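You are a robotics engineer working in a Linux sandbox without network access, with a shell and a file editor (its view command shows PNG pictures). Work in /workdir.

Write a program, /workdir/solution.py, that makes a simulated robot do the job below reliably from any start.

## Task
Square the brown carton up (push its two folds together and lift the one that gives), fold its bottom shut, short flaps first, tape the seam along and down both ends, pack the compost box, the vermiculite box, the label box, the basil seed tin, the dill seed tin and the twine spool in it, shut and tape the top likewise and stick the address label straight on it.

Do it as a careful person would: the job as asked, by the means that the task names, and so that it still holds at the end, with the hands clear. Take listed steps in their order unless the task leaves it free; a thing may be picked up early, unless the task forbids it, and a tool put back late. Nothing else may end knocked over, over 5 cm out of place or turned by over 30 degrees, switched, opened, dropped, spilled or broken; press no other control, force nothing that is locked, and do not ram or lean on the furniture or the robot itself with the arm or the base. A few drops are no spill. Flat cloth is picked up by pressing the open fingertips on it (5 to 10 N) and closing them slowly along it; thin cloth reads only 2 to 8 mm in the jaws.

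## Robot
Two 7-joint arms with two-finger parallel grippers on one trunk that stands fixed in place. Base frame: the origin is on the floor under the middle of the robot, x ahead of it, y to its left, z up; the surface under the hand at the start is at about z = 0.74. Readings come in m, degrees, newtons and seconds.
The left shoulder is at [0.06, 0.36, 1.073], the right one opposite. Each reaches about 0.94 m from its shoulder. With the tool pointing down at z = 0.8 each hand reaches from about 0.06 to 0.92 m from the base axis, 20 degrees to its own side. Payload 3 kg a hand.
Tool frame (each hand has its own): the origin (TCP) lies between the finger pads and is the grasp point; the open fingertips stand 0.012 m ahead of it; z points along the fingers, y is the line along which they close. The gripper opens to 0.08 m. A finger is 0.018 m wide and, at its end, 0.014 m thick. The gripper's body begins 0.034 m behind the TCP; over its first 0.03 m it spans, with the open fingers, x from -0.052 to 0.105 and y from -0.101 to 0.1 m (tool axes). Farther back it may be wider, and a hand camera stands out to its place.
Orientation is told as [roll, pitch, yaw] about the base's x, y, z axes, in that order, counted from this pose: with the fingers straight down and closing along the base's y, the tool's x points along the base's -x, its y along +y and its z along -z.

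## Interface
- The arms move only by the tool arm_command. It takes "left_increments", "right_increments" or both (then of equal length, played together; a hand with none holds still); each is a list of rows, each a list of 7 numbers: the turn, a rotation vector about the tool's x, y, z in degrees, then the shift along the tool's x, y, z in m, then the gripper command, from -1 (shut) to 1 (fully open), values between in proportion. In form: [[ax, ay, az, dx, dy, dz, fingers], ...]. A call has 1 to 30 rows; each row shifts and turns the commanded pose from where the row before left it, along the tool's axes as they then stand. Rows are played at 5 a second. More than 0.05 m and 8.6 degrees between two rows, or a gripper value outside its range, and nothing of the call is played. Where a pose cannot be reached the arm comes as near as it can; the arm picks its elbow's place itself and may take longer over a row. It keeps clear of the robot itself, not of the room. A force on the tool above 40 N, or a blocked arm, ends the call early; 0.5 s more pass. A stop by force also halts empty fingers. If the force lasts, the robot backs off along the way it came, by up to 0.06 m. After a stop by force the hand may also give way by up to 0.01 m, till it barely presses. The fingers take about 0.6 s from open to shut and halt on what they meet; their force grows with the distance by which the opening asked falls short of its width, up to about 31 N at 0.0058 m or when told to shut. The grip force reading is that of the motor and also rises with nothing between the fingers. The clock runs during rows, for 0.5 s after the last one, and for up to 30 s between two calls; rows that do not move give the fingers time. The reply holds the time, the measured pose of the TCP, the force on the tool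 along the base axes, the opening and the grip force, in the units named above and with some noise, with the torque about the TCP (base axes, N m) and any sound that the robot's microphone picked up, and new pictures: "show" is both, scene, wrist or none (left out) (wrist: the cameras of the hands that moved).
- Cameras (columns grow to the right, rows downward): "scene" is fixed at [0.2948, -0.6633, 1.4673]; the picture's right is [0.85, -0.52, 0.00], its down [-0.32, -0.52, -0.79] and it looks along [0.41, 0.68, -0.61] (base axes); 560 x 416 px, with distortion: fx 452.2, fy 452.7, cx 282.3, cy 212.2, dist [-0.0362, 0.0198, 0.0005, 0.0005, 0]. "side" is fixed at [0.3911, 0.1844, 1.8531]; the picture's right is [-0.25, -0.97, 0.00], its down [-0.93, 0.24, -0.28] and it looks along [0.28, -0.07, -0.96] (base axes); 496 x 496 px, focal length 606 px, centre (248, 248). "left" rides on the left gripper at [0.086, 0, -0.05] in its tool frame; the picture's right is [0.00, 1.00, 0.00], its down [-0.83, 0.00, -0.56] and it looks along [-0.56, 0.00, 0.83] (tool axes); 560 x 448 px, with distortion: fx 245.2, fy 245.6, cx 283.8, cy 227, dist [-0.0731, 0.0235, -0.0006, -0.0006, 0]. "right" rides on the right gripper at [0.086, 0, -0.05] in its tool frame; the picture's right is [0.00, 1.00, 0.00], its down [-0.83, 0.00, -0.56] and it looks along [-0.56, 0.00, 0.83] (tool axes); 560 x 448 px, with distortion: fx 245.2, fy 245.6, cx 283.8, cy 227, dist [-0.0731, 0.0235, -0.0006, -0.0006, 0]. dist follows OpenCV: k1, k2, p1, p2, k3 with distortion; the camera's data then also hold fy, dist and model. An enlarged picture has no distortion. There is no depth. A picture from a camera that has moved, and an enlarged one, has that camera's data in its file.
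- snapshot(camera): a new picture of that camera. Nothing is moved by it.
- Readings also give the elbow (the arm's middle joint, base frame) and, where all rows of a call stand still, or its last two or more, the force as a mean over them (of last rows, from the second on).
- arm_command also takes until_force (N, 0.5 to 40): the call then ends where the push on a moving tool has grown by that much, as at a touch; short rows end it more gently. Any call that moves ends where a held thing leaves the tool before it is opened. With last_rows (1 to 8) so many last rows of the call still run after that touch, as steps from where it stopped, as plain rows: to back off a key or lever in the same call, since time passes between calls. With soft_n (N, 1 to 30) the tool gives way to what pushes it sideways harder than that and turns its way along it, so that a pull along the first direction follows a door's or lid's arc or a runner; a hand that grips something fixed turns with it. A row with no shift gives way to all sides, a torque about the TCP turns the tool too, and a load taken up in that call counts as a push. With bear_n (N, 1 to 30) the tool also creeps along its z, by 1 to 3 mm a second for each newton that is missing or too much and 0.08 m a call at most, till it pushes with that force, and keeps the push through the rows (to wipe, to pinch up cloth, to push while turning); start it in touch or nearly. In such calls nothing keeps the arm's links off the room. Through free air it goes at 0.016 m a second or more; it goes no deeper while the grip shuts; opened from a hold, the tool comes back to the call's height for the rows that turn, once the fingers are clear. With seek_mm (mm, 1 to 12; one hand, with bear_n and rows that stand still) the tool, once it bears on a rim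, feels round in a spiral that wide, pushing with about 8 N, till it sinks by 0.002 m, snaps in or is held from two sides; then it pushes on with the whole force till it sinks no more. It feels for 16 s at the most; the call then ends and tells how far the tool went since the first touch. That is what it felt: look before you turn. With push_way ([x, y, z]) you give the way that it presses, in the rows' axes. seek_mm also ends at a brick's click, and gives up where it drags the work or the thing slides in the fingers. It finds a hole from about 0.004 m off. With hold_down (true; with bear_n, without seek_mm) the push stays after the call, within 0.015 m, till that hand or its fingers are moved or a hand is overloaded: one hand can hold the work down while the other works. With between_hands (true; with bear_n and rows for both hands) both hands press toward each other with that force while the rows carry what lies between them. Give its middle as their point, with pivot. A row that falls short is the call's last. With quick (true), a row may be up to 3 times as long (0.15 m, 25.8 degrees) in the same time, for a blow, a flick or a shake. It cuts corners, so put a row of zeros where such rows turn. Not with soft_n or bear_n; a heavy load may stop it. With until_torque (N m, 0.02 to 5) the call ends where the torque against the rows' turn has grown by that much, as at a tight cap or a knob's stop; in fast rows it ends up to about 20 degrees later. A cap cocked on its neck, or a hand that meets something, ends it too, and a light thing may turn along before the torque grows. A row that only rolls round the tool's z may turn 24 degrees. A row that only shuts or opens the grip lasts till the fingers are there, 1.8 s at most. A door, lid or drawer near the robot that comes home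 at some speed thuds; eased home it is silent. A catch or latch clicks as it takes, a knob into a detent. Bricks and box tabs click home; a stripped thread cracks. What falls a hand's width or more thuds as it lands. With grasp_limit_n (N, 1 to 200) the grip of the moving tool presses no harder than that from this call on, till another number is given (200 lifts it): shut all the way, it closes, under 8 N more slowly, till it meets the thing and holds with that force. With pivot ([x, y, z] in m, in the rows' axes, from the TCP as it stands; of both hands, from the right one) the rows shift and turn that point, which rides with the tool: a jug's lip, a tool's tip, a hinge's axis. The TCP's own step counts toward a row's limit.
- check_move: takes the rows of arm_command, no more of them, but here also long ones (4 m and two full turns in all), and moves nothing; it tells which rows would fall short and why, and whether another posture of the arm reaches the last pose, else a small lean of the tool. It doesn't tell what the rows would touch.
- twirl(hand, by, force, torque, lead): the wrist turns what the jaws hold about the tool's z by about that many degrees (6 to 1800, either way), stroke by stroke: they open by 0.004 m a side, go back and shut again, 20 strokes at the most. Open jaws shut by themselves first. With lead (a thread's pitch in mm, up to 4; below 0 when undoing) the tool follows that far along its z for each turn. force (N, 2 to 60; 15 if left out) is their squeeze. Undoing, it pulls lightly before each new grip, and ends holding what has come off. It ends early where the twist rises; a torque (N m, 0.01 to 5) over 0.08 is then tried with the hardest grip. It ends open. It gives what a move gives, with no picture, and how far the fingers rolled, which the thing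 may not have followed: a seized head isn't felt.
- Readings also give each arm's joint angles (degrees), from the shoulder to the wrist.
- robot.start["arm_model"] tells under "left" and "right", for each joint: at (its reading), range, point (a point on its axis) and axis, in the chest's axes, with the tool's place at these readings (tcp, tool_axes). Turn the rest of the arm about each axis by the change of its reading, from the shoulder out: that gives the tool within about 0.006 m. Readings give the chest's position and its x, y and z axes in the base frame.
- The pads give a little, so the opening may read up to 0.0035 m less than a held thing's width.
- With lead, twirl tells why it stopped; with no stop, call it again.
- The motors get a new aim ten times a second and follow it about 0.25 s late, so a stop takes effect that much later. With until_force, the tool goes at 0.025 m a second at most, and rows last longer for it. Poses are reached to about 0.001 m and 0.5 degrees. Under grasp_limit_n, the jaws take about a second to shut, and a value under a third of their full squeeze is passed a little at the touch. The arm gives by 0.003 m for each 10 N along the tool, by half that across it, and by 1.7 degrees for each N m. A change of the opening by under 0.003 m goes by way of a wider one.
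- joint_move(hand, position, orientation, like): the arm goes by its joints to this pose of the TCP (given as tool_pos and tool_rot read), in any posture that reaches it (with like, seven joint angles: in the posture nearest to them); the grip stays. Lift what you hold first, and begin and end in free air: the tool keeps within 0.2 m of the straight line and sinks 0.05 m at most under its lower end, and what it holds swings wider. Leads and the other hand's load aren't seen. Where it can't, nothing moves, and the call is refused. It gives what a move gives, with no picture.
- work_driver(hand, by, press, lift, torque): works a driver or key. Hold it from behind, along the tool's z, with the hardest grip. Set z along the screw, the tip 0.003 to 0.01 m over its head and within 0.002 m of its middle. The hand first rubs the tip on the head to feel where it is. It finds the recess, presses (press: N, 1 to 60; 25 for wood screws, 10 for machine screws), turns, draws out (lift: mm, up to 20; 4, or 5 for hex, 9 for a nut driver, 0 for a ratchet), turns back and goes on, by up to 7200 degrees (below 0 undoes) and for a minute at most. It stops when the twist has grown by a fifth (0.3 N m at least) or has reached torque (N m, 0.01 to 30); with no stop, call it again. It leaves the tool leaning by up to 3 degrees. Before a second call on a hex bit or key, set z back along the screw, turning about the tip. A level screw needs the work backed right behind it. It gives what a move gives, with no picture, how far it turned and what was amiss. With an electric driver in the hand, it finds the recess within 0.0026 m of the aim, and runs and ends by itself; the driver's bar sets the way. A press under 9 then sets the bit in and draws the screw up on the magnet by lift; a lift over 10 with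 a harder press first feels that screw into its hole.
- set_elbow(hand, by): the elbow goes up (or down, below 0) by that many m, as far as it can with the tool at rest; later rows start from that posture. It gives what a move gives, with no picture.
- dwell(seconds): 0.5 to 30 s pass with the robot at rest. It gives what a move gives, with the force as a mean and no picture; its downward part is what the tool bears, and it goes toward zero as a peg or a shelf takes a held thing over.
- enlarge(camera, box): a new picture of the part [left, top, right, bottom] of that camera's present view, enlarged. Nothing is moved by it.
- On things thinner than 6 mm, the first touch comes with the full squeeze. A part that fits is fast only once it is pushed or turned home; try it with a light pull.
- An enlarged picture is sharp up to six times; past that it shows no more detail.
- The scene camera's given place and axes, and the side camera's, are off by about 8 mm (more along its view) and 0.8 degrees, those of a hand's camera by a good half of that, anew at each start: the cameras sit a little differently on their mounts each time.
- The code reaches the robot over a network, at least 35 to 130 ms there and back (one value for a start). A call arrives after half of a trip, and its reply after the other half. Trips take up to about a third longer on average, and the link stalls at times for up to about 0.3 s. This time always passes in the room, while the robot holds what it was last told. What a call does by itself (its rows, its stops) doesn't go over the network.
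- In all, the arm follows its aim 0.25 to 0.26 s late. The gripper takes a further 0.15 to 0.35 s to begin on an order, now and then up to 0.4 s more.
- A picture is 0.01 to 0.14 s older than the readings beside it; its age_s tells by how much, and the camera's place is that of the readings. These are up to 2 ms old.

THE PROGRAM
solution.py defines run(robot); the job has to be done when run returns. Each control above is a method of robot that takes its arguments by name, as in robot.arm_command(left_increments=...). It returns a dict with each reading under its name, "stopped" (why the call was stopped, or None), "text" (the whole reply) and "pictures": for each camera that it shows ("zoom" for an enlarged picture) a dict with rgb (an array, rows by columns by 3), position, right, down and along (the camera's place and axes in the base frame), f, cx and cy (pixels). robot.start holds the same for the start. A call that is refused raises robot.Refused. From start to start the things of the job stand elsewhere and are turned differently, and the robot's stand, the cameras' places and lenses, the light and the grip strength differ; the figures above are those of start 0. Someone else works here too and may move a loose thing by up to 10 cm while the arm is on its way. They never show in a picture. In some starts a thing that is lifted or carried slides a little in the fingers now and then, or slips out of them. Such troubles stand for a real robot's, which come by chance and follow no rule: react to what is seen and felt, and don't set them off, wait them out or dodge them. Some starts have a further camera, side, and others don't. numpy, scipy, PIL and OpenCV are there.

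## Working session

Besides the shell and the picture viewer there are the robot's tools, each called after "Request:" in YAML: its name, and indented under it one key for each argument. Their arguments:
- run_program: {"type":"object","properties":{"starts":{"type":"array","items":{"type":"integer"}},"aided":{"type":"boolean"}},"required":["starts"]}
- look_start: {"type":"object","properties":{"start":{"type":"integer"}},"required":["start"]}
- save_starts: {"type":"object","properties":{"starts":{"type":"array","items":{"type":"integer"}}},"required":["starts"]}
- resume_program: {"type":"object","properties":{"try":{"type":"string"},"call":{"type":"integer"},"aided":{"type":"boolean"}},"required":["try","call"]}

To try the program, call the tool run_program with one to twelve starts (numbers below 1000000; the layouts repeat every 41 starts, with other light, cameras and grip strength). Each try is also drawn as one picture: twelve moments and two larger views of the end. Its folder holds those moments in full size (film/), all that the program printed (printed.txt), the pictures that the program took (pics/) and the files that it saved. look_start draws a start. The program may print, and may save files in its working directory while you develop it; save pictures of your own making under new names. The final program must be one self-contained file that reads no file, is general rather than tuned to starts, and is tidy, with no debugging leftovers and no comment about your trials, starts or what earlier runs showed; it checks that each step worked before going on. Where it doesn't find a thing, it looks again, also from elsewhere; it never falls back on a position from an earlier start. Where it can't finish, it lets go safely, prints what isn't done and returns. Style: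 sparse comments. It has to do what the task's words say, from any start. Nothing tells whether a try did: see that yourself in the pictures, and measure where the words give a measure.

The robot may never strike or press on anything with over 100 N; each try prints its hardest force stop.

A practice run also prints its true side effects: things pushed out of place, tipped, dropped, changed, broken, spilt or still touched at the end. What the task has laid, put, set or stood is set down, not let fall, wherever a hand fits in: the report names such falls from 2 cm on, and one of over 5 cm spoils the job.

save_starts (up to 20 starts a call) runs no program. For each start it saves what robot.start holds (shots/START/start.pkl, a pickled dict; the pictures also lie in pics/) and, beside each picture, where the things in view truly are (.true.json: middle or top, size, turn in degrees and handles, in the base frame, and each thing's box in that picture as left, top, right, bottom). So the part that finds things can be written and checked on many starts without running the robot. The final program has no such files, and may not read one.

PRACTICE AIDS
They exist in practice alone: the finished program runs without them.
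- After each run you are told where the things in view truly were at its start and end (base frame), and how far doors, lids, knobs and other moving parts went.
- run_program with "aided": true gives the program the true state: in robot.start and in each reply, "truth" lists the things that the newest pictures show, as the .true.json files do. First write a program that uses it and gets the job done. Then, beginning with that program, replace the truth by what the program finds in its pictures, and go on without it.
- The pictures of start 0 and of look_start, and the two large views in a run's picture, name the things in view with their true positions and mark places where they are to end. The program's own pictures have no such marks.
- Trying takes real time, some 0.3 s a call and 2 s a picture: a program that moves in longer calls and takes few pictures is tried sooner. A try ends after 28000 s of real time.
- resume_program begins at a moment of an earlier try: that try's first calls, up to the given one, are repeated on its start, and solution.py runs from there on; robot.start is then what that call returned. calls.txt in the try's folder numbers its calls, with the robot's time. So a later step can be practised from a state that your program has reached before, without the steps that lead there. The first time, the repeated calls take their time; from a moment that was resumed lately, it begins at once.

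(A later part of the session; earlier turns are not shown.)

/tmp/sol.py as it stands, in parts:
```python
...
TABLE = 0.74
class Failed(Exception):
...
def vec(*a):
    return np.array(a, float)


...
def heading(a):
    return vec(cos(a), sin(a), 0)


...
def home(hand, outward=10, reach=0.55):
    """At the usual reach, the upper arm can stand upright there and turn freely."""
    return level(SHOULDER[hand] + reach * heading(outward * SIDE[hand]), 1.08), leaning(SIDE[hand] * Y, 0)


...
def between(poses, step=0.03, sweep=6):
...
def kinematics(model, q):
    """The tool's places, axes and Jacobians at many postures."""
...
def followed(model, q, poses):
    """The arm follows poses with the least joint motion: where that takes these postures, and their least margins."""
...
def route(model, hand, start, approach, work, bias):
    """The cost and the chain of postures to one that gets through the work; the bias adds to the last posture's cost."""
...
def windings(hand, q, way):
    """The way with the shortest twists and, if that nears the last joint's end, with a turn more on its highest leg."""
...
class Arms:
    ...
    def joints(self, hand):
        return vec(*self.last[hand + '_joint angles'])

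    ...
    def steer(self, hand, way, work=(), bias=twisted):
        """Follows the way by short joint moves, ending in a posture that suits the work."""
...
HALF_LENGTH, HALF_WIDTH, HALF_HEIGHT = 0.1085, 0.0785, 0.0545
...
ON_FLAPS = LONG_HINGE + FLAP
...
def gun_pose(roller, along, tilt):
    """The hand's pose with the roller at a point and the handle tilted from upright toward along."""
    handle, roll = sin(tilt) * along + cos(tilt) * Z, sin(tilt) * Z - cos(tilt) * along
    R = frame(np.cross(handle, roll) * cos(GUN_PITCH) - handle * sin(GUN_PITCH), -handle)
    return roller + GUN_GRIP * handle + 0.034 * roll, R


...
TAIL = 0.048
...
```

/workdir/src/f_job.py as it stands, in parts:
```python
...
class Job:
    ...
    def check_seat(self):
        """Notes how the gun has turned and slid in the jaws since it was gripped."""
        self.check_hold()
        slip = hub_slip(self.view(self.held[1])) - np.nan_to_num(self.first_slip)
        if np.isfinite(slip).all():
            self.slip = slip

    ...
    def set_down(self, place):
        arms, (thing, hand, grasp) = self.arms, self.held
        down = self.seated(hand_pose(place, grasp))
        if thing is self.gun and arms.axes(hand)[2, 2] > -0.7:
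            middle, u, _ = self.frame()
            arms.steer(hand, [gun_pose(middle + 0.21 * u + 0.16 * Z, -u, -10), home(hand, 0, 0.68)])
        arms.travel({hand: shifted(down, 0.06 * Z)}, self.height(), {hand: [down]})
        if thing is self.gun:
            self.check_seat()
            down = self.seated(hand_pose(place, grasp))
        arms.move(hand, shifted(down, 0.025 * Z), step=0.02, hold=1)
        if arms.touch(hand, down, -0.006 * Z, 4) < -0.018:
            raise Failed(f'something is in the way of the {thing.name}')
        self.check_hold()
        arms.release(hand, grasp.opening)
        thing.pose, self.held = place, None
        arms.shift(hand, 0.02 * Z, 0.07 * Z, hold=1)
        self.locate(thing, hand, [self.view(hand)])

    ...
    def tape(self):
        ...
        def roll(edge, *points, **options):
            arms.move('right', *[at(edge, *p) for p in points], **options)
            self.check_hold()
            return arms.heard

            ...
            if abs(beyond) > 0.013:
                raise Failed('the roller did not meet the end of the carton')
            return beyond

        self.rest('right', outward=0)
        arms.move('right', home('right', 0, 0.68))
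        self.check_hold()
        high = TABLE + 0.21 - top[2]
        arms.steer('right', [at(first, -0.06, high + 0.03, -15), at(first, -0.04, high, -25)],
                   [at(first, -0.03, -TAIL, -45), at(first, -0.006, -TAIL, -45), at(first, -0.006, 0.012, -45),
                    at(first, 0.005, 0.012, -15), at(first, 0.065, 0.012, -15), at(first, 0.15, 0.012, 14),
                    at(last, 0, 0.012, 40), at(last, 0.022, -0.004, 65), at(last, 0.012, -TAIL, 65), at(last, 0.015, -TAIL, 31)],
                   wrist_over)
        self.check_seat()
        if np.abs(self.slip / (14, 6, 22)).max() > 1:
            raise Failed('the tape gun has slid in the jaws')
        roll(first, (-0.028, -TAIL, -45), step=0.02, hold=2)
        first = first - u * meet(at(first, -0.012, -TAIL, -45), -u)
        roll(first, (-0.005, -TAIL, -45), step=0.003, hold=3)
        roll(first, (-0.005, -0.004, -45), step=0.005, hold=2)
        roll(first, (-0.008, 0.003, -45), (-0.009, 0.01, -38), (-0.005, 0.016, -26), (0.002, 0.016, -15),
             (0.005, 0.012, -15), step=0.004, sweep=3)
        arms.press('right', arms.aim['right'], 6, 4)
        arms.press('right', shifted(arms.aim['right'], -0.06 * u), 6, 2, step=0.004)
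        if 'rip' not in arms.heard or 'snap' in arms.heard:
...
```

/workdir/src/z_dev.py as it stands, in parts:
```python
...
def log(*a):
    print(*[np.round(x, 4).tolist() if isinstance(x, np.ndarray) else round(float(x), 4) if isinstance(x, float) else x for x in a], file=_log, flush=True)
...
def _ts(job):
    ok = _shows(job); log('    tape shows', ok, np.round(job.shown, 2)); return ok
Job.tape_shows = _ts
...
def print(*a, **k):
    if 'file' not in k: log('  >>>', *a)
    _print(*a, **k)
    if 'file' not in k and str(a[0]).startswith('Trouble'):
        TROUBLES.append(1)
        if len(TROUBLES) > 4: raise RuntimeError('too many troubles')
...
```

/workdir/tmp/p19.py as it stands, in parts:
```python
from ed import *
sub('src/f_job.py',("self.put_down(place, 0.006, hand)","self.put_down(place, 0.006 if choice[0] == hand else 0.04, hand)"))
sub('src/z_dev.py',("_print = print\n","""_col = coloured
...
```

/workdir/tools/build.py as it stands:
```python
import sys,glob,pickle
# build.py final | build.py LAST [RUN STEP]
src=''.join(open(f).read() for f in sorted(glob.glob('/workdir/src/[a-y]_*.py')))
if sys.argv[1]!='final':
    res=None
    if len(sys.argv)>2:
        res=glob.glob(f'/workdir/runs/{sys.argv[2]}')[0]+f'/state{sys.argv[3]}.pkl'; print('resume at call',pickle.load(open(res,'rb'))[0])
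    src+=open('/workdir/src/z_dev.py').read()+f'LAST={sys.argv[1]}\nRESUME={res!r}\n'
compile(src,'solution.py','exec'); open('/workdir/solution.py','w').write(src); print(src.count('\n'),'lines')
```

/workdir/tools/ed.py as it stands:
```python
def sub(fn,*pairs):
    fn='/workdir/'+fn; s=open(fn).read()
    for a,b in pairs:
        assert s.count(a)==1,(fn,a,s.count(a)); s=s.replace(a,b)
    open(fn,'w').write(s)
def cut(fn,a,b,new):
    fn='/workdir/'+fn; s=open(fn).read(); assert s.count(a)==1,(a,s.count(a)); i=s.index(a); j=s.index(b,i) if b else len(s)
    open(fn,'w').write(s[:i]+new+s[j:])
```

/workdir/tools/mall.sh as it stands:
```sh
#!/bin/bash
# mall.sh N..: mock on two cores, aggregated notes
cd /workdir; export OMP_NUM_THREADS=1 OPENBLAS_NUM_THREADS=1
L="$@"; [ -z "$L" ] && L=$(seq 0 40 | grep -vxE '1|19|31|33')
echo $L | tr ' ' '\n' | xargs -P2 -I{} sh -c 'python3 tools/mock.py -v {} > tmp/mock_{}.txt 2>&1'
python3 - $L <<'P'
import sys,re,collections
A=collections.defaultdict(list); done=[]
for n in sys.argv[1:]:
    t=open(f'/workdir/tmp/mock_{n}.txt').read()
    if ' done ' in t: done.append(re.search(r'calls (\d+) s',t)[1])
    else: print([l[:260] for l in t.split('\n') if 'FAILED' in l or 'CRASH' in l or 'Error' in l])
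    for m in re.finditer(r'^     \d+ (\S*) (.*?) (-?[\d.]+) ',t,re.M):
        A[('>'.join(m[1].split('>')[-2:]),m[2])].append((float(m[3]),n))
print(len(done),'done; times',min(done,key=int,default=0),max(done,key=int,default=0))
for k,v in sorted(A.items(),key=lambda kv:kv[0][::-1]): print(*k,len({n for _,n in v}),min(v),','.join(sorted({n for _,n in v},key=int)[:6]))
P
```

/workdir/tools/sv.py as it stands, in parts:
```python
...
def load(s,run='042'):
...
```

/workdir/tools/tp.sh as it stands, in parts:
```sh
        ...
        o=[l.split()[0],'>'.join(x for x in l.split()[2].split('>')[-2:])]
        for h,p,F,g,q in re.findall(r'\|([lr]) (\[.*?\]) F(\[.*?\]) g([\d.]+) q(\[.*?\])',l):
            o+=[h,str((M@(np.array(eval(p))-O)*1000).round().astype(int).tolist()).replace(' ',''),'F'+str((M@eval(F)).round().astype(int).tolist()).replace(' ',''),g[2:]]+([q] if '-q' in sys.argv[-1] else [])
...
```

```bash
cd /workdir; cat > tmp/ch2.py <<'E'
import sys,pickle,glob,numpy as np
exec(''.join(open(f).read() for f in sorted(glob.glob('src/[a-y]_*.py'))))
np.set_printoptions(precision=3,suppress=True,linewidth=170)
AM=pickle.load(open('shots/0/start.pkl','rb'))['arm_model']; model=AM['right']
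s=[-92,55,100,137,-62,16,9]
S=[(0,s,[-84,43,81,133,-96,-16,62]),(1,s,[-87,50,86,142,-66,-10,29]),(0,s,[-82,47,83,127,-123,-13,89]),(0,s,[-83,40,81,132,-97,-18,65]),(0,s,[-84,29,81,127,-102,-27,80]),(0,s,[-78,37,73,126,-104,-25,74]),
(1,s,[-88,51,92,135,-114,-1,71]),(1,s,[-84,51,82,133,-104,-10,65]),(1,s,[-85,51,85,134,-102,-9,65]),(1,s,[-84,60,86,134,-114,-1,71]),
(1,[-91,54,99,136,-62,16,10],[-83,42,81,134,-91,-16,57]),(1,[-83,42,81,134,-91,-16,57],[-83,46,82,129,-110,-13,76]),(1,[-85,66,96,135,-80,11,28],[-70,37,70,121,-110,-26,80]),(1,[-90,59,98,136,-68,16,16],[-78,36,75,131,-94,-23,64])]
for ok,a,b in S:
    q=np.linspace(a,b,21); p,R,J=kinematics(model,q); line=np.linspace(p[0],p[-1],21)
    rv=Rotation.from_matrix(R[-1]@R[0].T).as_rotvec(); dev=[np.degrees(Rotation.from_matrix(R[i]@(Rotation.from_rotvec(rv*i/20).as_matrix()@R[0]).T).magnitude()) for i in range(21)]
    sv=np.linalg.svd(J,compute_uv=False)[:,-1]
    print(ok,b,'dev',np.linalg.norm(p-line,axis=1).max().round(3),'sink',(p[:,2].min()-min(p[0,2],p[-1,2])).round(3),'rot',round(max(dev),1),'sv',sv[-1].round(4),sv.min().round(4))
E
python3 tmp/ch2.py; grep hub runs/054_start142/log.txt | head -8;  grep hub runs/054_start137/log.txt | head -8; grep hub runs/053_start124/log.txt | head -12
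```

```text
0 [-84, 43, 81, 133, -96, -16, 62] dev 0.016 sink 0.0 rot 4.5 sv 0.0296 0.0035
1 [-87, 50, 86, 142, -66, -10, 29] dev 0.005 sink 0.0 rot 0.5 sv 0.0817 0.0817
0 [-82, 47, 83, 127, -123, -13, 89] dev 0.028 sink 0.0 rot 7.4 sv 0.1137 0.0467
0 [-83, 40, 81, 132, -97, -18, 65] dev 0.017 sink 0.0 rot 5.0 sv 0.0383 0.0027
0 [-84, 29, 81, 127, -102, -27, 80] dev 0.026 sink 0.0 rot 8.0 sv 0.0759 0.0072
0 [-78, 37, 73, 126, -104, -25, 74] dev 0.025 sink 0.0 rot 6.9 sv 0.0737 0.006
1 [-88, 51, 92, 135, -114, -1, 71] dev 0.015 sink 0.0 rot 3.9 sv 0.0854 0.0638
1 [-84, 51, 82, 133, -104, -10, 65] dev 0.017 sink 0.0 rot 4.5 sv 0.048 0.0307
1 [-85, 51, 85, 134, -102, -9, 65] dev 0.016 sink 0.0 rot 4.3 sv 0.0413 0.0298
1 [-84, 60, 86, 134, -114, -1, 71] dev 0.016 sink 0.0 rot 3.9 sv 0.0854 0.0642
1 [-83, 42, 81, 134, -91, -16, 57] dev 0.014 sink 0.0 rot 3.9 sv 0.018 0.007
1 [-83, 46, 82, 129, -110, -13, 76] dev 0.002 sink 0.0 rot 0.3 sv 0.0708 0.018
1 [-70, 37, 70, 121, -110, -26, 80] dev 0.02 sink 0.0 rot 4.1 sv 0.0852 0.0224
1 [-78, 36, 75, 131, -94, -23, 64] dev 0.017 sink 0.0 rot 4.0 sv 0.0486 0.0091
    hub [1.3, 1.0, -1.3] {'yaw': 91.0, 'tilt': 0}
    hub [1.6, 1.1, -0.7] {'yaw': 90.0, 'tilt': 0}
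    hub [-0.4, 3.9, -5.4] {'yaw': 91.0, 'tilt': 0}
    hub [0.4, 3.9, -4.8] {'yaw': 1.0, 'tilt': 1}
    hub [-0.4, 4.0, -2.8] {'yaw': 1.0, 'tilt': 0}
    hub [-0.3, 4.5, -1.8] {'yaw': 124.0, 'tilt': 90}
    hub [-1.4, -2.7, 0.3] {'yaw': -75.0, 'tilt': 0}
    hub [-0.4, -3.1, 2.0] {'yaw': -75.0, 'tilt': 0}
    hub [3.9, -2.8, 2.2] {'yaw': -75.0, 'tilt': 4}
    hub [-0.5, -2.8, 3.5] {'yaw': -75.0, 'tilt': 0}
    hub [3.5, -2.5, 4.2] {'yaw': 115.0, 'tilt': 94}
    hub [3.9, -2.8, 1.9] {'yaw': -75.0, 'tilt': 0}
    hub [1.2, -2.7, 1.9] {'yaw': -74.0, 'tilt': 0}
    hub [8.4, -2.5, 2.4] {'yaw': 114.0, 'tilt': 96}
    hub [4.6, 0.5, 3.9] {'yaw': 122.0, 'tilt': 0}
    hub [5.3, 0.4, 4.2] {'yaw': 92.0, 'tilt': 1}
    hub [-1.4, -0.9, -4.2] {'yaw': 93.0, 'tilt': 0}
    hub [-2.1, -1.0, -5.9] {'yaw': 92.0, 'tilt': 0}
    hub [1.6, -0.9, -5.4] {'yaw': 61.0, 'tilt': 4}
    hub [-0.7, -0.9, -4.2] {'yaw': 62.0, 'tilt': 0}
    hub [-0.6, -0.3, -3.4] {'yaw': 125.0, 'tilt': 90}
    hub [-0.4, -0.6, -4.4] {'yaw': 63.0, 'tilt': 0}
    hub [-2.1, -0.9, -2.8] {'yaw': 63.0, 'tilt': 0}
    hub [1.6, -0.7, -2.1] {'yaw': 122.0, 'tilt': 93}
    hub [1.9, -0.8, -3.6] {'yaw': 64.0, 'tilt': 0}
    hub [-1.7, -1.0, -5.7] {'yaw': 64.0, 'tilt': 0}
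```

```bash
cd /workdir; cat tmp/mall.txt | grep -v "wrist spin" | cut -c1-130; cat > tmp/ch.py <<'E'
import sys,pickle,glob,numpy as np
exec(''.join(open(f).read() for f in sorted(glob.glob('src/[a-y]_*.py'))))
np.set_printoptions(precision=3,suppress=True,linewidth=170)
AM=pickle.load(open('shots/0/start.pkl','rb'))['arm_model']; model=AM['right']
for cand in eval(sys.argv[1]):
  res=[]
  for x,y,yaw in ((.46,-.035,-55),(.45,-.035,-60),(.47,-.045,-50),(.445,-.02,-55),(.465,-.05,-58),(.45,-.03,-50)):
   for mid in (ON_FLAPS,HALF_HEIGHT):
    middle=vec(x,y,TABLE+mid); u=heading(yaw); top=middle+HALF_HEIGHT*Z; first,last=top+HALF_LENGTH*u,top-HALF_LENGTH*u
    at=lambda e,a,up,t: gun_pose(e-a*u+up*Z,-u,t)
    high=TABLE+.21-top[2]
    way=[at(first,a,high+up,t) for a,up,t in cand]
    work=[at(first, -0.03, -TAIL, -45), at(first, -0.006, -TAIL, -45), at(first, -0.006, 0.012, -45),at(first, 0.005, 0.012, -15), at(first, 0.065, 0.012, -15), at(first, 0.15, 0.012, 14),at(last, 0, 0.012, 40), at(last, 0.022, -0.004, 65), at(last, 0.012, -TAIL, 65), at(last, 0.015, -TAIL, 31)]
    start=home('right',0,.68); q0=vec(5,24,-6,85,3,72,-92)
    approach=[start]*5+between([start]+windings('right',q0,[start]+way)[0])+[way[-1][:2]]*3
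    c,chain=route(model,'right',q0,approach,between(way[-1:]+work),wrist_over)
    Q=np.vstack([np.linspace(a,b,4) for a,b in zip(chain[10:],chain[11:])]); sv=np.linalg.svd(kinematics(model,Q)[2],compute_uv=False)[:,-1].min()
    qs=np.array([chain[-1],chain[-1]+vec(0,0,0,0,12,0,-11)]); m=followed(model,qs,between(way[-1:]+work))[1]
    res.append((sv,chain[-1][4],chain[-1][5],*m))
  res=np.array(res); print(cand,'sv',res[:,0].min().round(3),'q5',res[:,1].min().round(),res[:,1].max().round(),'q6',res[:,2].min().round(),res[:,2].max().round(),'margin',res[::2,3:].min(0).round(),res[1::2,3:].min(0).round())
E
python3 tmp/ch.py "[[(-.06,.03,-15),(-.04,0,-25)],[(-.06,.03,-15),(-.04,0,-15)],[(-.06,.03,-10),(-.04,0,-10)],[(-.06,.02,-5),(-.04,0,-5)],[(-.06,.02,-10),(-.035,-.01,-15)],[(-.05,.01,0),(-.04,0,0)]]"
```

```text
41 done; times 912 1332
measure:1284>rest:1188 left REFUSED 2 (-0.076, '25') 5,25
raise_wall:1571>rest:1188 left REFUSED 3 (-0.082, '25') 5,25,27
take:1334>approach:1323 left hand near carton 1 (0.003, '13') 13
square_up:1581>feel_folds:1535 left hand near leaflet 1 (-0.003, '7') 7
square_up:1581>raise_wall:1570 left hand near vermiculite box 1 (0.001, '25') 25
put_down:1416>set_down:1383 left margin j4 1 (4.935, '33') 33
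raise_wall:1571>rest:1186 left margin j4 4 (4.111, '6') 6,11,26,33
square_up:1581>raise_wall:1570 left margin j4 3 (4.377, '6') 6,26,33
stand_up:1630>tumble:1608 left margin j4 11 (1.285, '11') 6,7,11,14,20,21
stand_up:1630>tumble:1610 left margin j4 6 (1.808, '11') 6,11,14,26,33,37
take:1334>approach:1323 right hand near carton 1 (0.001, '4') 4
bring_flat:1498>drag:1431 right hand near tape gun 3 (-0.003, '30') 27,30,32
put_down:1416>set_down:1383 right hand near tape gun 1 (0.003, '1') 1
bring_flat:1497>approach:1323 right margin j4 2 (4.59, '33') 10,33
put_down:1416>set_down:1388 right margin j4 1 (4.925, '33') 33
seal:1778>rest:1186 right margin j4 1 (3.431, '40') 40
stick_label:1953>peel_label:1933 right margin j6 3 (1.644, '34') 2,15,34
stick_label:1953>peel_label:1934 right margin j6 3 (2.781, '34') 2,15,34
[(-0.06, 0.03, -15), (-0.04, 0, -25)] sv 0.009 q5 -137.0 -120.0 q6 -24.0 -3.0 margin [4. 1.] [3. 0.]
[(-0.06, 0.03, -15), (-0.04, 0, -15)] sv 0.02 q5 -139.0 -120.0 q6 -16.0 5.0 margin [   4. -114.] [4. 1.]
[(-0.06, 0.03, -10), (-0.04, 0, -10)] sv 0.003 q5 -141.0 -120.0 q6 -12.0 9.0 margin [4. 2.] [4. 0.]
[(-0.06, 0.02, -5), (-0.04, 0, -5)] sv 0.067 q5 -140.0 -121.0 q6 -9.0 12.0 margin [4. 1.] [3. 0.]
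[(-0.06, 0.02, -10), (-0.035, -0.01, -15)] sv 0.009 q5 -140.0 -120.0 q6 -14.0 8.0 margin [4. 1.] [3. 0.]
[(-0.05, 0.01, 0), (-0.04, 0, 0)] sv 0.066 q5 -142.0 -121.0 q6 -5.0 20.0 margin [4. 1.] [4. 1.]
```

```bash
cd /workdir; python3 - <<'E'
s=open('tmp/ch.py').read()
s=s.replace("    res.append(","""    if len(sys.argv)>2:
        out=[]
        for q in qs:
            q=q[None]; best=(99,)
            for i,pose in enumerate(between(way[-1:]+work)):
                q,mm=followed(model,q,[pose]); 
                if mm[0]<best[0]: best=(round(mm[0]),i,q[0].round().astype(int).tolist())
            out.append(best)
        print((x,y,yaw,round(mid,2)),chain[-1].round().astype(int).tolist(),*out)
    res.append(""")
open('tmp/ch.py','w').write(s)
E
python3 tmp/ch.py "[[(-.06,.02,-3),(-.04,0,-3)]]" v
```

```text
(0.46, -0.035, -55, 0.13) [-90, 46, 101, 136, -125, 5, 80] (13, 7, [-71, 66, 64, 119, -122, -20, 85]) (10, 7, [-70, 63, 61, 120, -113, -23, 77])
(0.46, -0.035, -55, 0.05) [-89, 50, 101, 137, -122, 8, 74] (15, 9, [-70, 77, 60, 116, -125, -18, 77]) (14, 9, [-69, 76, 58, 117, -119, -19, 72])
(0.45, -0.035, -60, 0.13) [-96, 51, 107, 143, -124, 14, 80] (19, 8, [-84, 80, 73, 132, -131, -3, 84]) (18, 8, [-85, 81, 72, 133, -127, -2, 79])
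(0.45, -0.035, -60, 0.05) [-97, 49, 108, 142, -126, 12, 83] (11, 10, [-83, 88, 66, 127, -144, -3, 88]) (10, 10, [-83, 89, 66, 128, -139, -3, 82])
(0.47, -0.045, -50, 0.13) [-82, 38, 94, 124, -141, -7, 98] (4, 7, [-61, 66, 61, 103, -137, -29, 103]) (1, 7, [-59, 62, 56, 105, -126, -32, 95])
(0.47, -0.045, -50, 0.05) [-83, 40, 93, 126, -131, -6, 86] (4, 9, [-58, 72, 54, 102, -130, -29, 89]) (0, 9, [-55, 69, 49, 104, -120, -33, 82])
(0.445, -0.02, -55, 0.13) [-90, 50, 103, 139, -123, 10, 77] (18, 7, [-74, 70, 67, 123, -121, -15, 81]) (17, 7, [-74, 69, 66, 125, -115, -16, 74])
(0.445, -0.02, -55, 0.05) [-89, 55, 103, 140, -120, 14, 71] (13, 10, [-76, 86, 64, 124, -127, -7, 72]) (13, 10, [-76, 86, 64, 125, -124, -6, 68])
(0.465, -0.05, -58, 0.13) [-94, 47, 103, 138, -125, 7, 80] (15, 7, [-76, 68, 66, 121, -124, -18, 84]) (14, 7, [-76, 66, 64, 123, -116, -19, 77])
(0.465, -0.05, -58, 0.05) [-94, 51, 102, 139, -122, 10, 74] (15, 10, [-78, 84, 63, 123, -129, -10, 75]) (15, 10, [-78, 84, 63, 124, -124, -9, 69])
(0.45, -0.03, -50, 0.13) [-85, 40, 97, 129, -135, -4, 92] (7, 7, [-64, 65, 62, 110, -132, -26, 97]) (4, 7, [-62, 61, 58, 112, -121, -29, 88])
(0.45, -0.03, -50, 0.05) [-85, 41, 97, 131, -130, -3, 86] (9, 9, [-62, 75, 58, 108, -132, -24, 88]) (6, 9, [-60, 71, 54, 110, -122, -27, 79])
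[(-0.06, 0.02, -3), (-0.04, 0, -3)] sv 0.054 q5 -141.0 -120.0 q6 -7.0 14.0 margin [4. 1.] [4. 0.]
```

```bash
cd /workdir; cat > /tmp/e.py <<'E'
from ed import *
cut('src/f_job.py',"        arms.steer('right', [at(first, -0.06, high + 0.03, -15)","        self.check_seat()\n        if np.abs(self.slip",'''        work = [at(first, *p) for p in ((-0.04, high, -25), (-0.03, -TAIL, -45), (-0.006, -TAIL, -45), (-0.006, 0.012, -45),
                                        (0.005, 0.012, -15), (0.065, 0.012, -15), (0.15, 0.012, 14))]
        work += [at(last, *p) for p in ((0, 0.012, 40), (0.022, -0.004, 65), (0.012, -TAIL, 65), (0.015, -TAIL, 31))]
        for tilt in (-3, 8):
            arms.steer('right', [at(first, -0.06, high + 0.02, tilt), at(first, -0.04, high, tilt)], work, wrist_over)
            if arms.joints('right')[4] < -100:
                break
        else:
            raise Failed('the right wrist did not turn over')
''')
sub('src/f_job.py',("        roll(first, (-0.028, -TAIL, -45), step=0.02, hold=2)","        roll(first, (-0.04, high, -25), (-0.028, -TAIL, -45), step=0.02, hold=2)"))
E
PYTHONPATH=tools python3 /tmp/e.py
cat > tools/anom.py <<'E'
"""anom.py RUN..: unusual lines of a log"""
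import re,sys,numpy as np
for run in sys.argv[1:]:
    L=open(f'/workdir/runs/{run}/log.txt').read().split('\n'); print('==',run)
    for i,l in enumerate(L):
        w=l.split()
        if '|' in l:
            site='>'.join(w[2].split('>')[-3:]); nx=L[i+1] if L[i+1].strip().startswith('!') else ''
            F=max(np.linalg.norm(eval(f)) for f in re.findall(r'F(\[.*?\])',l))
            lim=22 if re.search('hold_flaps|bear_down|press|fold|raise_wall|stick_label|hold_aside|shut_top',site) else 12
            odd=re.sub(r"heard: (rip|snap)(, (rip|snap))*|stopped in row \d+ \(\w+ hand\): the force on the tool changed.*|[\[\]'!\", ]+$",'',nx).strip(" ![]',\"")
            if F>lim or odd: print(w[0],site,f'F{F:.0f}',re.sub(r'out of reach, approached as far as the arm can|\(the readings.*|the force on the tool','',odd)[:110])
        elif 'REFUSED' in l: 
            if 'REFUSED' not in L[i-1]: print('  REF','>'.join(w[1].split('>')[-4:-1]))
        elif '>>>' in l or ' False ' in l and 'find' not in l: print(l[:110])
        elif 'tape shows' in l: print('  tape',w[2],min(eval(l[l.index('['):])))
        elif re.search(r'err\(mm,deg\) (\[.*?\]) (\S+)',l) and ' True ' in l and 'age 0' in l:
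            m=re.search(r'err\(mm,deg\) (\[.*?\]) (\S+)',l)
            if np.linalg.norm(eval(m[1]))>4.5: print('  err',l[4:30],m[1],m[2])
E
python3 tools/anom.py 054_start137 053_start118 053_start141 053_start128; python3 tools/mock.py 0 19 | cut -c1-150
```

```text
== 054_start137
  >>> Trouble: the tape gun slipped out of the fingers.
38 attempt:2018>let_go:2002 F0 stopped in row 1 (right hand): the held thing left the tool; the commanded pose is now the measured one
95 raise_wall:1570>rest:1187>unwind:453 F0 left hand : row 1
  REF stand_up:1629>tumble:1607>steer:394
198 release_flaps:1855>rest:1187>unwind:453 F1 left hand : row 1
  tape True 0.36000001430511475
407 release_flaps:1855>rest:1187>unwind:453 F0 left hand : row 1
  tape True 0.38999998569488525
== 053_start118
55 raise_wall:1561>rest:1179>unwind:445 F1 left hand : row 1
157 release_flaps:1846>rest:1179>unwind:445 F1 left hand : row 1
  tape True 0.3799999952316284
360 release_flaps:1846>rest:1179>unwind:445 F0 left hand : row 1
  tape True 0.38999998569488525
== 053_start141
31 make_way:1189>rest:1179>unwind:445 F1 left hand : row 1
63 square_up:1571>feel_folds:1529>touch:357 F1 stopped in row 6 (right hand):  passed its limit at 40 N 
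174 release_flaps:1846>rest:1179>unwind:445 F1 left hand : row 1
  tape True 0.4300000071525574
378 release_flaps:1846>rest:1179>unwind:445 F1 left hand : row 1
  tape True 0.4300000071525574
== 053_start128
56 raise_wall:1561>rest:1179>unwind:445 F1 left hand : row 1
84 measure:1275>rest:1179>unwind:445 F1 left hand : row 1
167 release_flaps:1846>rest:1179>unwind:445 F0 left hand : row 1
  tape True 0.36000001430511475
240 pack_one:1885>take:1330>grip:342 F1 heard: crack
371 release_flaps:1846>rest:1179>unwind:445 F1 left hand : row 1
  tape True 0.3700000047683716
0 done 440 calls 920 s; cpu 23 jm 57 elbow 3
     72 stand_up:1630>tumble:1610 left wrist spin -148.907 
     73 stand_up:1630>tumble:1613 left wrist spin -148.223 
     74 stand_up:1630>tumble:1621 left wrist spin -133.022 
19 done 650 calls 1261 s; cpu 72 jm 72 elbow 2
     524 stick_label:1956>make_room:1951>measure:1287>tumble:1610 left wrist spin -102.222 
     525 stick_label:1956>make_room:1951>measure:1287>tumble:1613 left wrist spin -100.177 
```

```bash
cd /workdir; python3 tools/build.py 12; (nohup tools/mall.sh $(seq 0 40) > tmp/mall.txt 2>&1 &)
```

```text
2155 lines
```

Request:
run_program:
  starts: [142,156,152,134]
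  aided: true

```text
start 142: the program ran to its end; ended at 506 s after 307 calls; force stops 0; side effects: none; picture: runs/057_start142/film.png
truly, at the start (base frame, m): brown carton middle [0.743, 0.056, 0.742], turned 88.0 degrees; compost box middle [0.622, -0.146, 0.76], turned 82.0 degrees; brown carton inside top [0.788, 0.055, 0.819], turned 88.0 degrees; vermiculite box middle [0.852, -0.167, 0.758], turned -156.0 degrees; label box middle [0.676, -0.342, 0.75], turned 95.0 degrees; basil seed tin middle [0.765, -0.303, 0.752], turned 166.0 degrees; dill seed tin middle [0.566, -0.294, 0.752], turned 176.0 degrees; twine spool middle [0.7, -0.118, 0.76], turned -27.0 degrees; address label middle [0.379, 0.39, 0.815], turned 88.0 degrees; brown carton back top flap middle [0.659, 0.208, 0.751], turned to 0.0 degrees (shut 90.0, open 0.0); brown carton back wall middle [0.748, 0.205, 0.751], turned to 178.0 degrees (shut 90.0, open 0.0); leaflet middle [0.394, 0.056, 0.873], turned 100.0 degrees; brown carton front top flap middle [0.654, 0.058, 0.742], turned to 0.0 degrees (shut 90.0, open 0.0); red tape gun middle [0.738, 0.463, 0.769], turned 90.0 degrees; brown carton right bottom flap middle [0.833, 0.233, 0.744], turned to -0.0 degrees (shut 90.0, open 0.0); brown carton back bottom flap middle [0.836, 0.203, 0.751], turned to 0.0 degrees (shut 90.0, open 0.0)
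truly, at the end (base frame, m): brown carton middle [0.468, -0.094, 0.742], turned 89.0 degrees; compost box middle [0.609, -0.386, 0.76], turned 97.0 degrees; brown carton inside top [0.513, -0.095, 0.818], turned 89.0 degrees; vermiculite box middle [0.852, -0.167, 0.758], turned -156.0 degrees; label box middle [0.676, -0.342, 0.75], turned 95.0 degrees; basil seed tin middle [0.765, -0.303, 0.752], turned 166.0 degrees; dill seed tin middle [0.566, -0.294, 0.752], turned 176.0 degrees; twine spool middle [0.758, -0.192, 0.76], turned -26.0 degrees; address label middle [0.379, 0.39, 0.815], turned 88.0 degrees; label feeder middle [0.353, 0.391, 0.777], turned 88.0 degrees; brown carton left top flap middle [0.383, -0.123, 0.748], turned to 0.3 degrees (shut 90.0, open 0.0); brown carton right top flap middle [0.386, 0.087, 0.744], turned to 0.1 degrees (shut 90.0, open 0.0); brown carton left wall middle [0.468, -0.124, 0.748], turned to 2.0 degrees (shut 90.0, open 0.0); brown carton front top flap middle [0.38, -0.093, 0.742], turned to 0.1 degrees (shut 90.0, open 0.0); brown carton back top flap middle [0.381, 0.057, 0.751], turned to 0.3 degrees (shut 90.0, open 0.0); brown carton right wall middle [0.47, 0.086, 0.744], turned to 2.0 degrees (shut 90.0, open 0.0)
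truly, parts that move: brown carton back top flap turns from 90 (shut) to 0 (open) degrees: 0 at the start, 0 to 0.3 on the way, 0.3 at the end; brown carton back wall turns from 90 (shut) to 0 (open) degrees: 178 at the start, 178 to 178 on the way, 178 at the end; brown carton front top flap turns from 90 (shut) to 0 (open) degrees: 0 at the start, 0 to 0.1 on the way, 0.1 at the end; brown carton right bottom flap turns from 90 (shut) to 0 (open) degrees: -0 at the start, -0 to -0 on the way, 0 at the end; brown carton back bottom flap turns from 90 (shut) to 0 (open) degrees: 0 at the start, 0 to 0 on the way, 0 at the end; brown carton right top flap turns from 90 (shut) to 0 (open) degrees: -0 at the start, -0 to 0.1 on the way, 0.1 at the end; brown carton right wall turns from 90 (shut) to 0 (open) degrees: 2 at the start, 2 to 2 on the way, 2 at the end; brown carton left top flap turns from 90 (shut) to 0 (open) degrees: 0 at the start, 0 to 0.3 on the way, 0.3 at the end
Trouble: stopped in row 11 (left hand): the held thing left the tool.
Trouble: the tape gun is not to be found.
Trouble: the tape gun is not to be found.
Trouble: the tape gun is not to be found.
Trouble: the tape gun is not to be found.
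FAILED square the carton RuntimeError('too many troubles')

start 156: the program ran to its end; ended at 1313 s after 657 calls; force stops 0; side effects: none; picture: runs/057_start156/film.png
truly, at the start (base frame, m): brown carton middle [0.587, 0.007, 0.742], turned 1.0 degrees; compost box middle [0.776, -0.222, 0.76], turned 76.0 degrees; brown carton inside top [0.588, -0.037, 0.818], turned 1.0 degrees; vermiculite box middle [0.586, -0.375, 0.758], turned -164.0 degrees; label box middle [0.399, -0.201, 0.75], turned -76.0 degrees; basil seed tin middle [0.679, -0.233, 0.752], turned -162.0 degrees; dill seed tin middle [0.506, -0.253, 0.752], turned -114.0 degrees; twine spool middle [0.379, -0.312, 0.76], turned -122.0 degrees; address label middle [0.432, 0.402, 0.815], turned 76.0 degrees; brown carton back top flap middle [0.736, 0.099, 0.751], turned to 0.0 degrees (shut 90.0, open 0.0); brown carton front top flap middle [0.586, 0.096, 0.742], turned to 0.0 degrees (shut 90.0, open 0.0); brown carton left top flap middle [0.556, 0.092, 0.748], turned to 0.0 degrees (shut 90.0, open 0.0); brown carton back wall middle [0.737, 0.01, 0.751], turned to 178.0 degrees (shut 90.0, open 0.0); brown carton left wall middle [0.557, 0.007, 0.748], turned to 2.0 degrees (shut 90.0, open 0.0); brown carton back bottom flap middle [0.739, -0.079, 0.751], turned to 0.0 degrees (shut 90.0, open 0.0); leaflet middle [0.356, 0.083, 0.873], turned 90.0 degrees
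truly, at the end (base frame, m): brown carton middle [0.677, 0.031, 0.793], turned -90.0 degrees; compost box middle [0.581, 0.079, 0.767], turned -89.0 degrees; brown carton inside top [0.601, 0.032, 0.748], turned -90.0 degrees; vermiculite box middle [0.579, -0.024, 0.765], turned 89.0 degrees; label box middle [0.63, 0.053, 0.757], turned 90.0 degrees; basil seed tin middle [0.581, 0.069, 0.8], turned -139.0 degrees; dill seed tin middle [0.578, 0.019, 0.793], turned 95.0 degrees; twine spool middle [0.625, -0.021, 0.767], turned -85.0 degrees; address label middle [0.637, 0.039, 0.845], turned 180.0 degrees; red tape gun middle [0.622, 0.487, 0.769], turned 118.0 degrees; label feeder middle [0.407, 0.408, 0.777], turned 76.0 degrees
truly, parts that move: brown carton back top flap turns from 90 (shut) to 0 (open) degrees: 0 at the start, -133.7 to 90.3 on the way, 90 at the end; brown carton front top flap turns from 90 (shut) to 0 (open) degrees: 0 at the start, -130.6 to 90.2 on the way, 90.1 at the end; brown carton left top flap turns from 90 (shut) to 0 (open) degrees: 0 at the start, 0 to 93.2 on the way, 89.7 at the end; brown carton back wall turns from 90 (shut) to 0 (open) degrees: 178 at the start, 47.5 to 178 on the way, 91 at the end; brown carton left wall turns from 90 (shut) to 0 (open) degrees: 2 at the start, 2 to 92.4 on the way, 89 at the end; brown carton back bottom flap turns from 90 (shut) to 0 (open) degrees: 0 at the start, -70.1 to 90.3 on the way, 89.9 at the end; brown carton left bottom flap turns from 90 (shut) to 0 (open) degrees: 0 at the start, 0 to 144.8 on the way, 89.7 at the end; brown carton front bottom flap turns from 90 (shut) to 0 (open) degrees: 0 at the start, -70.2 to 90.3 on the way, 90 at the end

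start 152: the program ran to its end; ended at 945 s after 460 calls; force stops 0; side effects: none; picture: runs/057_start152/film.png
truly, at the start (base frame, m): compost box middle [0.468, 0.1, 0.76], turned -153.0 degrees; brown carton inside top [0.653, -0.172, 0.818], turned 167.0 degrees; vermiculite box middle [0.575, 0.082, 0.758], turned -133.0 degrees; label box middle [0.676, 0.188, 0.75], turned -158.0 degrees; basil seed tin middle [0.659, 0.061, 0.752], turned 15.0 degrees; dill seed tin middle [0.559, 0.239, 0.752], turned -8.0 degrees; twine spool middle [0.759, 0.284, 0.76], turned 95.0 degrees; address label middle [0.755, -0.485, 0.815], turned -103.0 degrees; brown carton front top flap middle [0.622, -0.302, 0.742], turned to 0.0 degrees (shut 90.0, open 0.0); brown carton left top flap middle [0.653, -0.305, 0.748], turned to 0.0 degrees (shut 90.0, open 0.0); brown carton back top flap middle [0.476, -0.268, 0.751], turned to 0.0 degrees (shut 90.0, open 0.0); brown carton left wall middle [0.672, -0.222, 0.748], turned to 2.0 degrees (shut 90.0, open 0.0); brown carton back wall middle [0.497, -0.181, 0.751], turned to 178.0 degrees (shut 90.0, open 0.0); brown carton right wall middle [0.467, -0.174, 0.744], turned to 2.0 degrees (shut 90.0, open 0.0); red tape gun middle [0.47, -0.546, 0.769], turned -78.0 degrees; brown carton left bottom flap middle [0.691, -0.14, 0.748], turned to 0.0 degrees (shut 90.0, open 0.0)
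truly, at the end (base frame, m): brown carton middle [0.396, -0.082, 0.792], turned 131.0 degrees; compost box middle [0.406, -0.003, 0.767], turned -49.0 degrees; brown carton inside top [0.454, -0.032, 0.748], turned 131.0 degrees; vermiculite box middle [0.47, -0.083, 0.765], turned -49.0 degrees; label box middle [0.464, 0.003, 0.756], turned 132.0 degrees; basil seed tin middle [0.412, -0.017, 0.8], turned -65.0 degrees; dill seed tin middle [0.449, -0.058, 0.795], turned 27.0 degrees; twine spool middle [0.509, -0.055, 0.767], turned 121.0 degrees; address label middle [0.431, -0.061, 0.845], turned 41.0 degrees; label feeder middle [0.78, -0.491, 0.777], turned -103.0 degrees; red tape gun middle [0.471, -0.554, 0.769], turned -78.0 degrees
truly, parts that move: brown carton front top flap turns from 90 (shut) to 0 (open) degrees: 0 at the start, -134 to 90.3 on the way, 90 at the end; brown carton left top flap turns from 90 (shut) to 0 (open) degrees: 0 at the start, 0 to 96.8 on the way, 89.7 at the end; brown carton back top flap turns from 90 (shut) to 0 (open) degrees: 0 at the start, -131.1 to 90.3 on the way, 90 at the end; brown carton left wall turns from 90 (shut) to 0 (open) degrees: 2 at the start, 2 to 92 on the way, 89.7 at the end; brown carton back wall turns from 90 (shut) to 0 (open) degrees: 178 at the start, 46.8 to 178 on the way, 90.3 at the end; brown carton right wall turns from 90 (shut) to 0 (open) degrees: 2 at the start, 2 to 133.2 on the way, 89.7 at the end; brown carton left bottom flap turns from 90 (shut) to 0 (open) degrees: 0 at the start, 0 to 143.9 on the way, 89.7 at the end; brown carton back bottom flap turns from 90 (shut) to 0 (open) degrees: 0 at the start, -68.6 to 90.3 on the way, 90 at the end
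Trouble: stopped in row 4 (left hand): the held thing left the tool.

start 134: the program ran to its end; ended at 1297 s after 636 calls; force stops 0; side effects: none; picture: runs/057_start134/film.png
truly, at the start (base frame, m): brown carton middle [0.482, 0.021, 0.742], turned -58.0 degrees; compost box middle [0.518, 0.267, 0.76], turned -88.0 degrees; brown carton inside top [0.444, -0.003, 0.818], turned -58.0 degrees; vermiculite box middle [0.659, 0.117, 0.758], turned -84.0 degrees; label box middle [0.754, -0.1, 0.75], turned 73.0 degrees; basil seed tin middle [0.618, 0.239, 0.752], turned -21.0 degrees; dill seed tin middle [0.856, 0.288, 0.752], turned 105.0 degrees; twine spool middle [0.7, 0.28, 0.76], turned 39.0 degrees; address label middle [0.838, -0.389, 0.815], turned -75.0 degrees; brown carton left top flap middle [0.538, 0.091, 0.748], turned to 0.0 degrees (shut 90.0, open 0.0); brown carton back wall middle [0.56, -0.107, 0.751], turned to 178.0 degrees (shut 90.0, open 0.0); brown carton back top flap middle [0.636, -0.061, 0.751], turned to 0.0 degrees (shut 90.0, open 0.0); brown carton right bottom flap middle [0.504, -0.177, 0.744], turned to -0.0 degrees (shut 90.0, open 0.0); brown carton back bottom flap middle [0.485, -0.153, 0.751], turned to 0.0 degrees (shut 90.0, open 0.0); brown carton front top flap middle [0.558, 0.067, 0.742], turned to 0.0 degrees (shut 90.0, open 0.0); red tape gun middle [0.668, -0.441, 0.769], turned -93.0 degrees
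truly, at the end (base frame, m): brown carton middle [0.52, 0.018, 0.792], turned -51.0 degrees; compost box middle [0.419, -0.007, 0.767], turned -50.0 degrees; brown carton inside top [0.46, -0.03, 0.748], turned -51.0 degrees; vermiculite box middle [0.476, -0.083, 0.765], turned 129.0 degrees; label box middle [0.471, 0.007, 0.756], turned 130.0 degrees; basil seed tin middle [0.421, -0.011, 0.8], turned -160.0 degrees; dill seed tin middle [0.454, -0.058, 0.795], turned 115.0 degrees; twine spool middle [0.51, -0.053, 0.767], turned 51.0 degrees; address label middle [0.488, -0.006, 0.845], turned 39.0 degrees; red tape gun middle [0.667, -0.443, 0.769], turned -92.0 degrees; label feeder middle [0.863, -0.383, 0.777], turned -75.0 degrees; teaspoon middle [0.59, -0.8, 0.857], turned -15.0 degrees; bowl of vermiculite middle [0.73, -0.8, 0.875], turned -90.0 degrees; plant mister trigger middle [0.926, -0.755, 1.03], turned to -0.0 degrees (shut 0.0, open 20.0)
truly, parts that move: brown carton left top flap turns from 90 (shut) to 0 (open) degrees: 0 at the start, 0 to 93.7 on the way, 89.8 at the end; brown carton back wall turns from 90 (shut) to 0 (open) degrees: 178 at the start, 47.3 to 178 on the way, 89.9 at the end; brown carton back top flap turns from 90 (shut) to 0 (open) degrees: 0 at the start, -130.5 to 90.3 on the way, 90 at the end; brown carton right bottom flap turns from 90 (shut) to 0 (open) degrees: -0 at the start, -0 to 139.2 on the way, 89.7 at the end; brown carton back bottom flap turns from 90 (shut) to 0 (open) degrees: 0 at the start, -69.6 to 90.3 on the way, 90 at the end; brown carton front top flap turns from 90 (shut) to 0 (open) degrees: 0 at the start, -131 to 90.3 on the way, 90.1 at the end; brown carton left wall turns from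 90 (shut) to 0 (open) degrees: 2 at the start, 2 to 90.7 on the way, 90.1 at the end; brown carton front bottom flap turns from 90 (shut) to 0 (open) degrees: 0 at the start, -67.2 to 90.3 on the way, 90 at the end
Trouble: the roller did not meet the end of the carton.
```

```bash
cd /workdir; python3 tools/anom.py $(cd runs; ls -d 057*) | grep -v "unwind.*row 1$"
```

```text
== 057_start134
  >>> Trouble: the roller did not meet the end of the carton.
  tape True 0.3799999952316284
320 attempt:2038>turn_over:1639>tumble:1621 F14 
  tape True 0.3799999952316284
== 057_start142
    follow flat carton False [0.47, -0.02, 90.0] [0.31, 0.2] err(mm,deg) [-21.0, -5.0] 0.0 tilt 0 age 0 
123 put_down:1416>set_down:1378>travel:434 F1 heard: thud', 'stopped in row 11 (left hand): the held thing left the tool; the commanded pose is now the meas
  >>> Trouble: stopped in row 11 (left hand): the held thing left the tool.
    follow tape gun False [0.6947, 0.1677, 270.4935] [0.0, 0.0] err(mm,deg) [-86.3, -118.3] -17.5 tilt 176 age
    follow tape gun False [0.6947, 0.1677, 270.4935] [0.0, 0.0] err(mm,deg) [-86.3, -118.3] -17.5 tilt 176 age
    follow tape gun False [0.6947, 0.1677, 270.4935] [0.0, 0.0] err(mm,deg) [-86.3, -118.3] -17.5 tilt 176 age
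  >>> Trouble: the tape gun is not to be found.
    follow tape gun False [0.6947, 0.1677, 270.4935] [0.0, 0.0] err(mm,deg) [-86.3, -118.3] -17.5 tilt 176 age
    follow tape gun False [0.6947, 0.1677, 270.4935] [0.0, 0.0] err(mm,deg) [-86.3, -118.3] -17.5 tilt 176 age
    follow tape gun False [0.6947, 0.1677, 270.4935] [0.0, 0.0] err(mm,deg) [-86.3, -118.3] -17.5 tilt 176 age
    follow tape gun False [0.6947, 0.1677, 270.4935] [0.0, 0.0] err(mm,deg) [-86.3, -118.3] -17.5 tilt 176 age
  >>> Trouble: the tape gun is not to be found.
    follow tape gun False [0.6947, 0.1677, 270.4935] [0.0, 0.0] err(mm,deg) [-86.3, -118.3] -17.5 tilt 176 age
    follow tape gun False [0.6947, 0.1677, 270.4935] [0.0, 0.0] err(mm,deg) [-86.3, -118.3] -17.5 tilt 176 age
    follow tape gun False [0.6947, 0.1677, 270.4935] [0.0, 0.0] err(mm,deg) [-86.3, -118.3] -17.5 tilt 176 age
    follow tape gun False [0.6947, 0.1677, 270.4935] [0.0, 0.0] err(mm,deg) [-86.3, -118.3] -17.5 tilt 176 age
  >>> Trouble: the tape gun is not to be found.
    follow tape gun False [0.6947, 0.1677, 270.4935] [0.0, 0.0] err(mm,deg) [-86.3, -118.3] -17.5 tilt 176 age
    follow tape gun False [0.6947, 0.1677, 270.4935] [0.0, 0.0] err(mm,deg) [-86.3, -118.3] -17.5 tilt 176 age
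    follow tape gun False [0.6947, 0.1677, 270.4935] [0.0, 0.0] err(mm,deg) [-86.3, -118.3] -17.5 tilt 176 age
    follow tape gun False [0.6947, 0.1677, 270.4935] [0.0, 0.0] err(mm,deg) [-86.3, -118.3] -17.5 tilt 176 age
  >>> Trouble: the tape gun is not to be found.
  >>> FAILED square the carton RuntimeError('too many troubles')
== 057_start152
39 bring_flat:1495>put_aside:1422>take:1346 F1 stopped in row 4 (left hand): the held thing left the tool; the commanded pose is now the measured one
  >>> Trouble: stopped in row 4 (left hand): the held thing left the tool.
  err find vermiculite box True  [-5.7, 2.5] 2.2
  err find vermiculite box True  [-14.6, -6.9] 0.1
  err find vermiculite box True  [-3.7, 3.5] -1.0
  err find vermiculite box True  [-3.5, 3.8] 0.4
  tape True 0.4300000071525574
  tape True 0.3700000047683716
== 057_start156
  REF stand_up:1630>tumble:1608>steer:394
  tape True 0.3499999940395355
    follow dill seed tin False [0.6869, -0.3587, -0.2875] [0.0, 0.0] err(mm,deg) [40.9, -43.7] -67.3 tilt 0 ag
  err find dill seed tin True [0 [5.9, -3.6] -62.0
    follow dill seed tin False [0.6519, -0.3186, 5.009] [0.0, 0.0] err(mm,deg) [24.9, -26.6] -62.0 tilt 0 age 
  tape True 0.3499999940395355
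```

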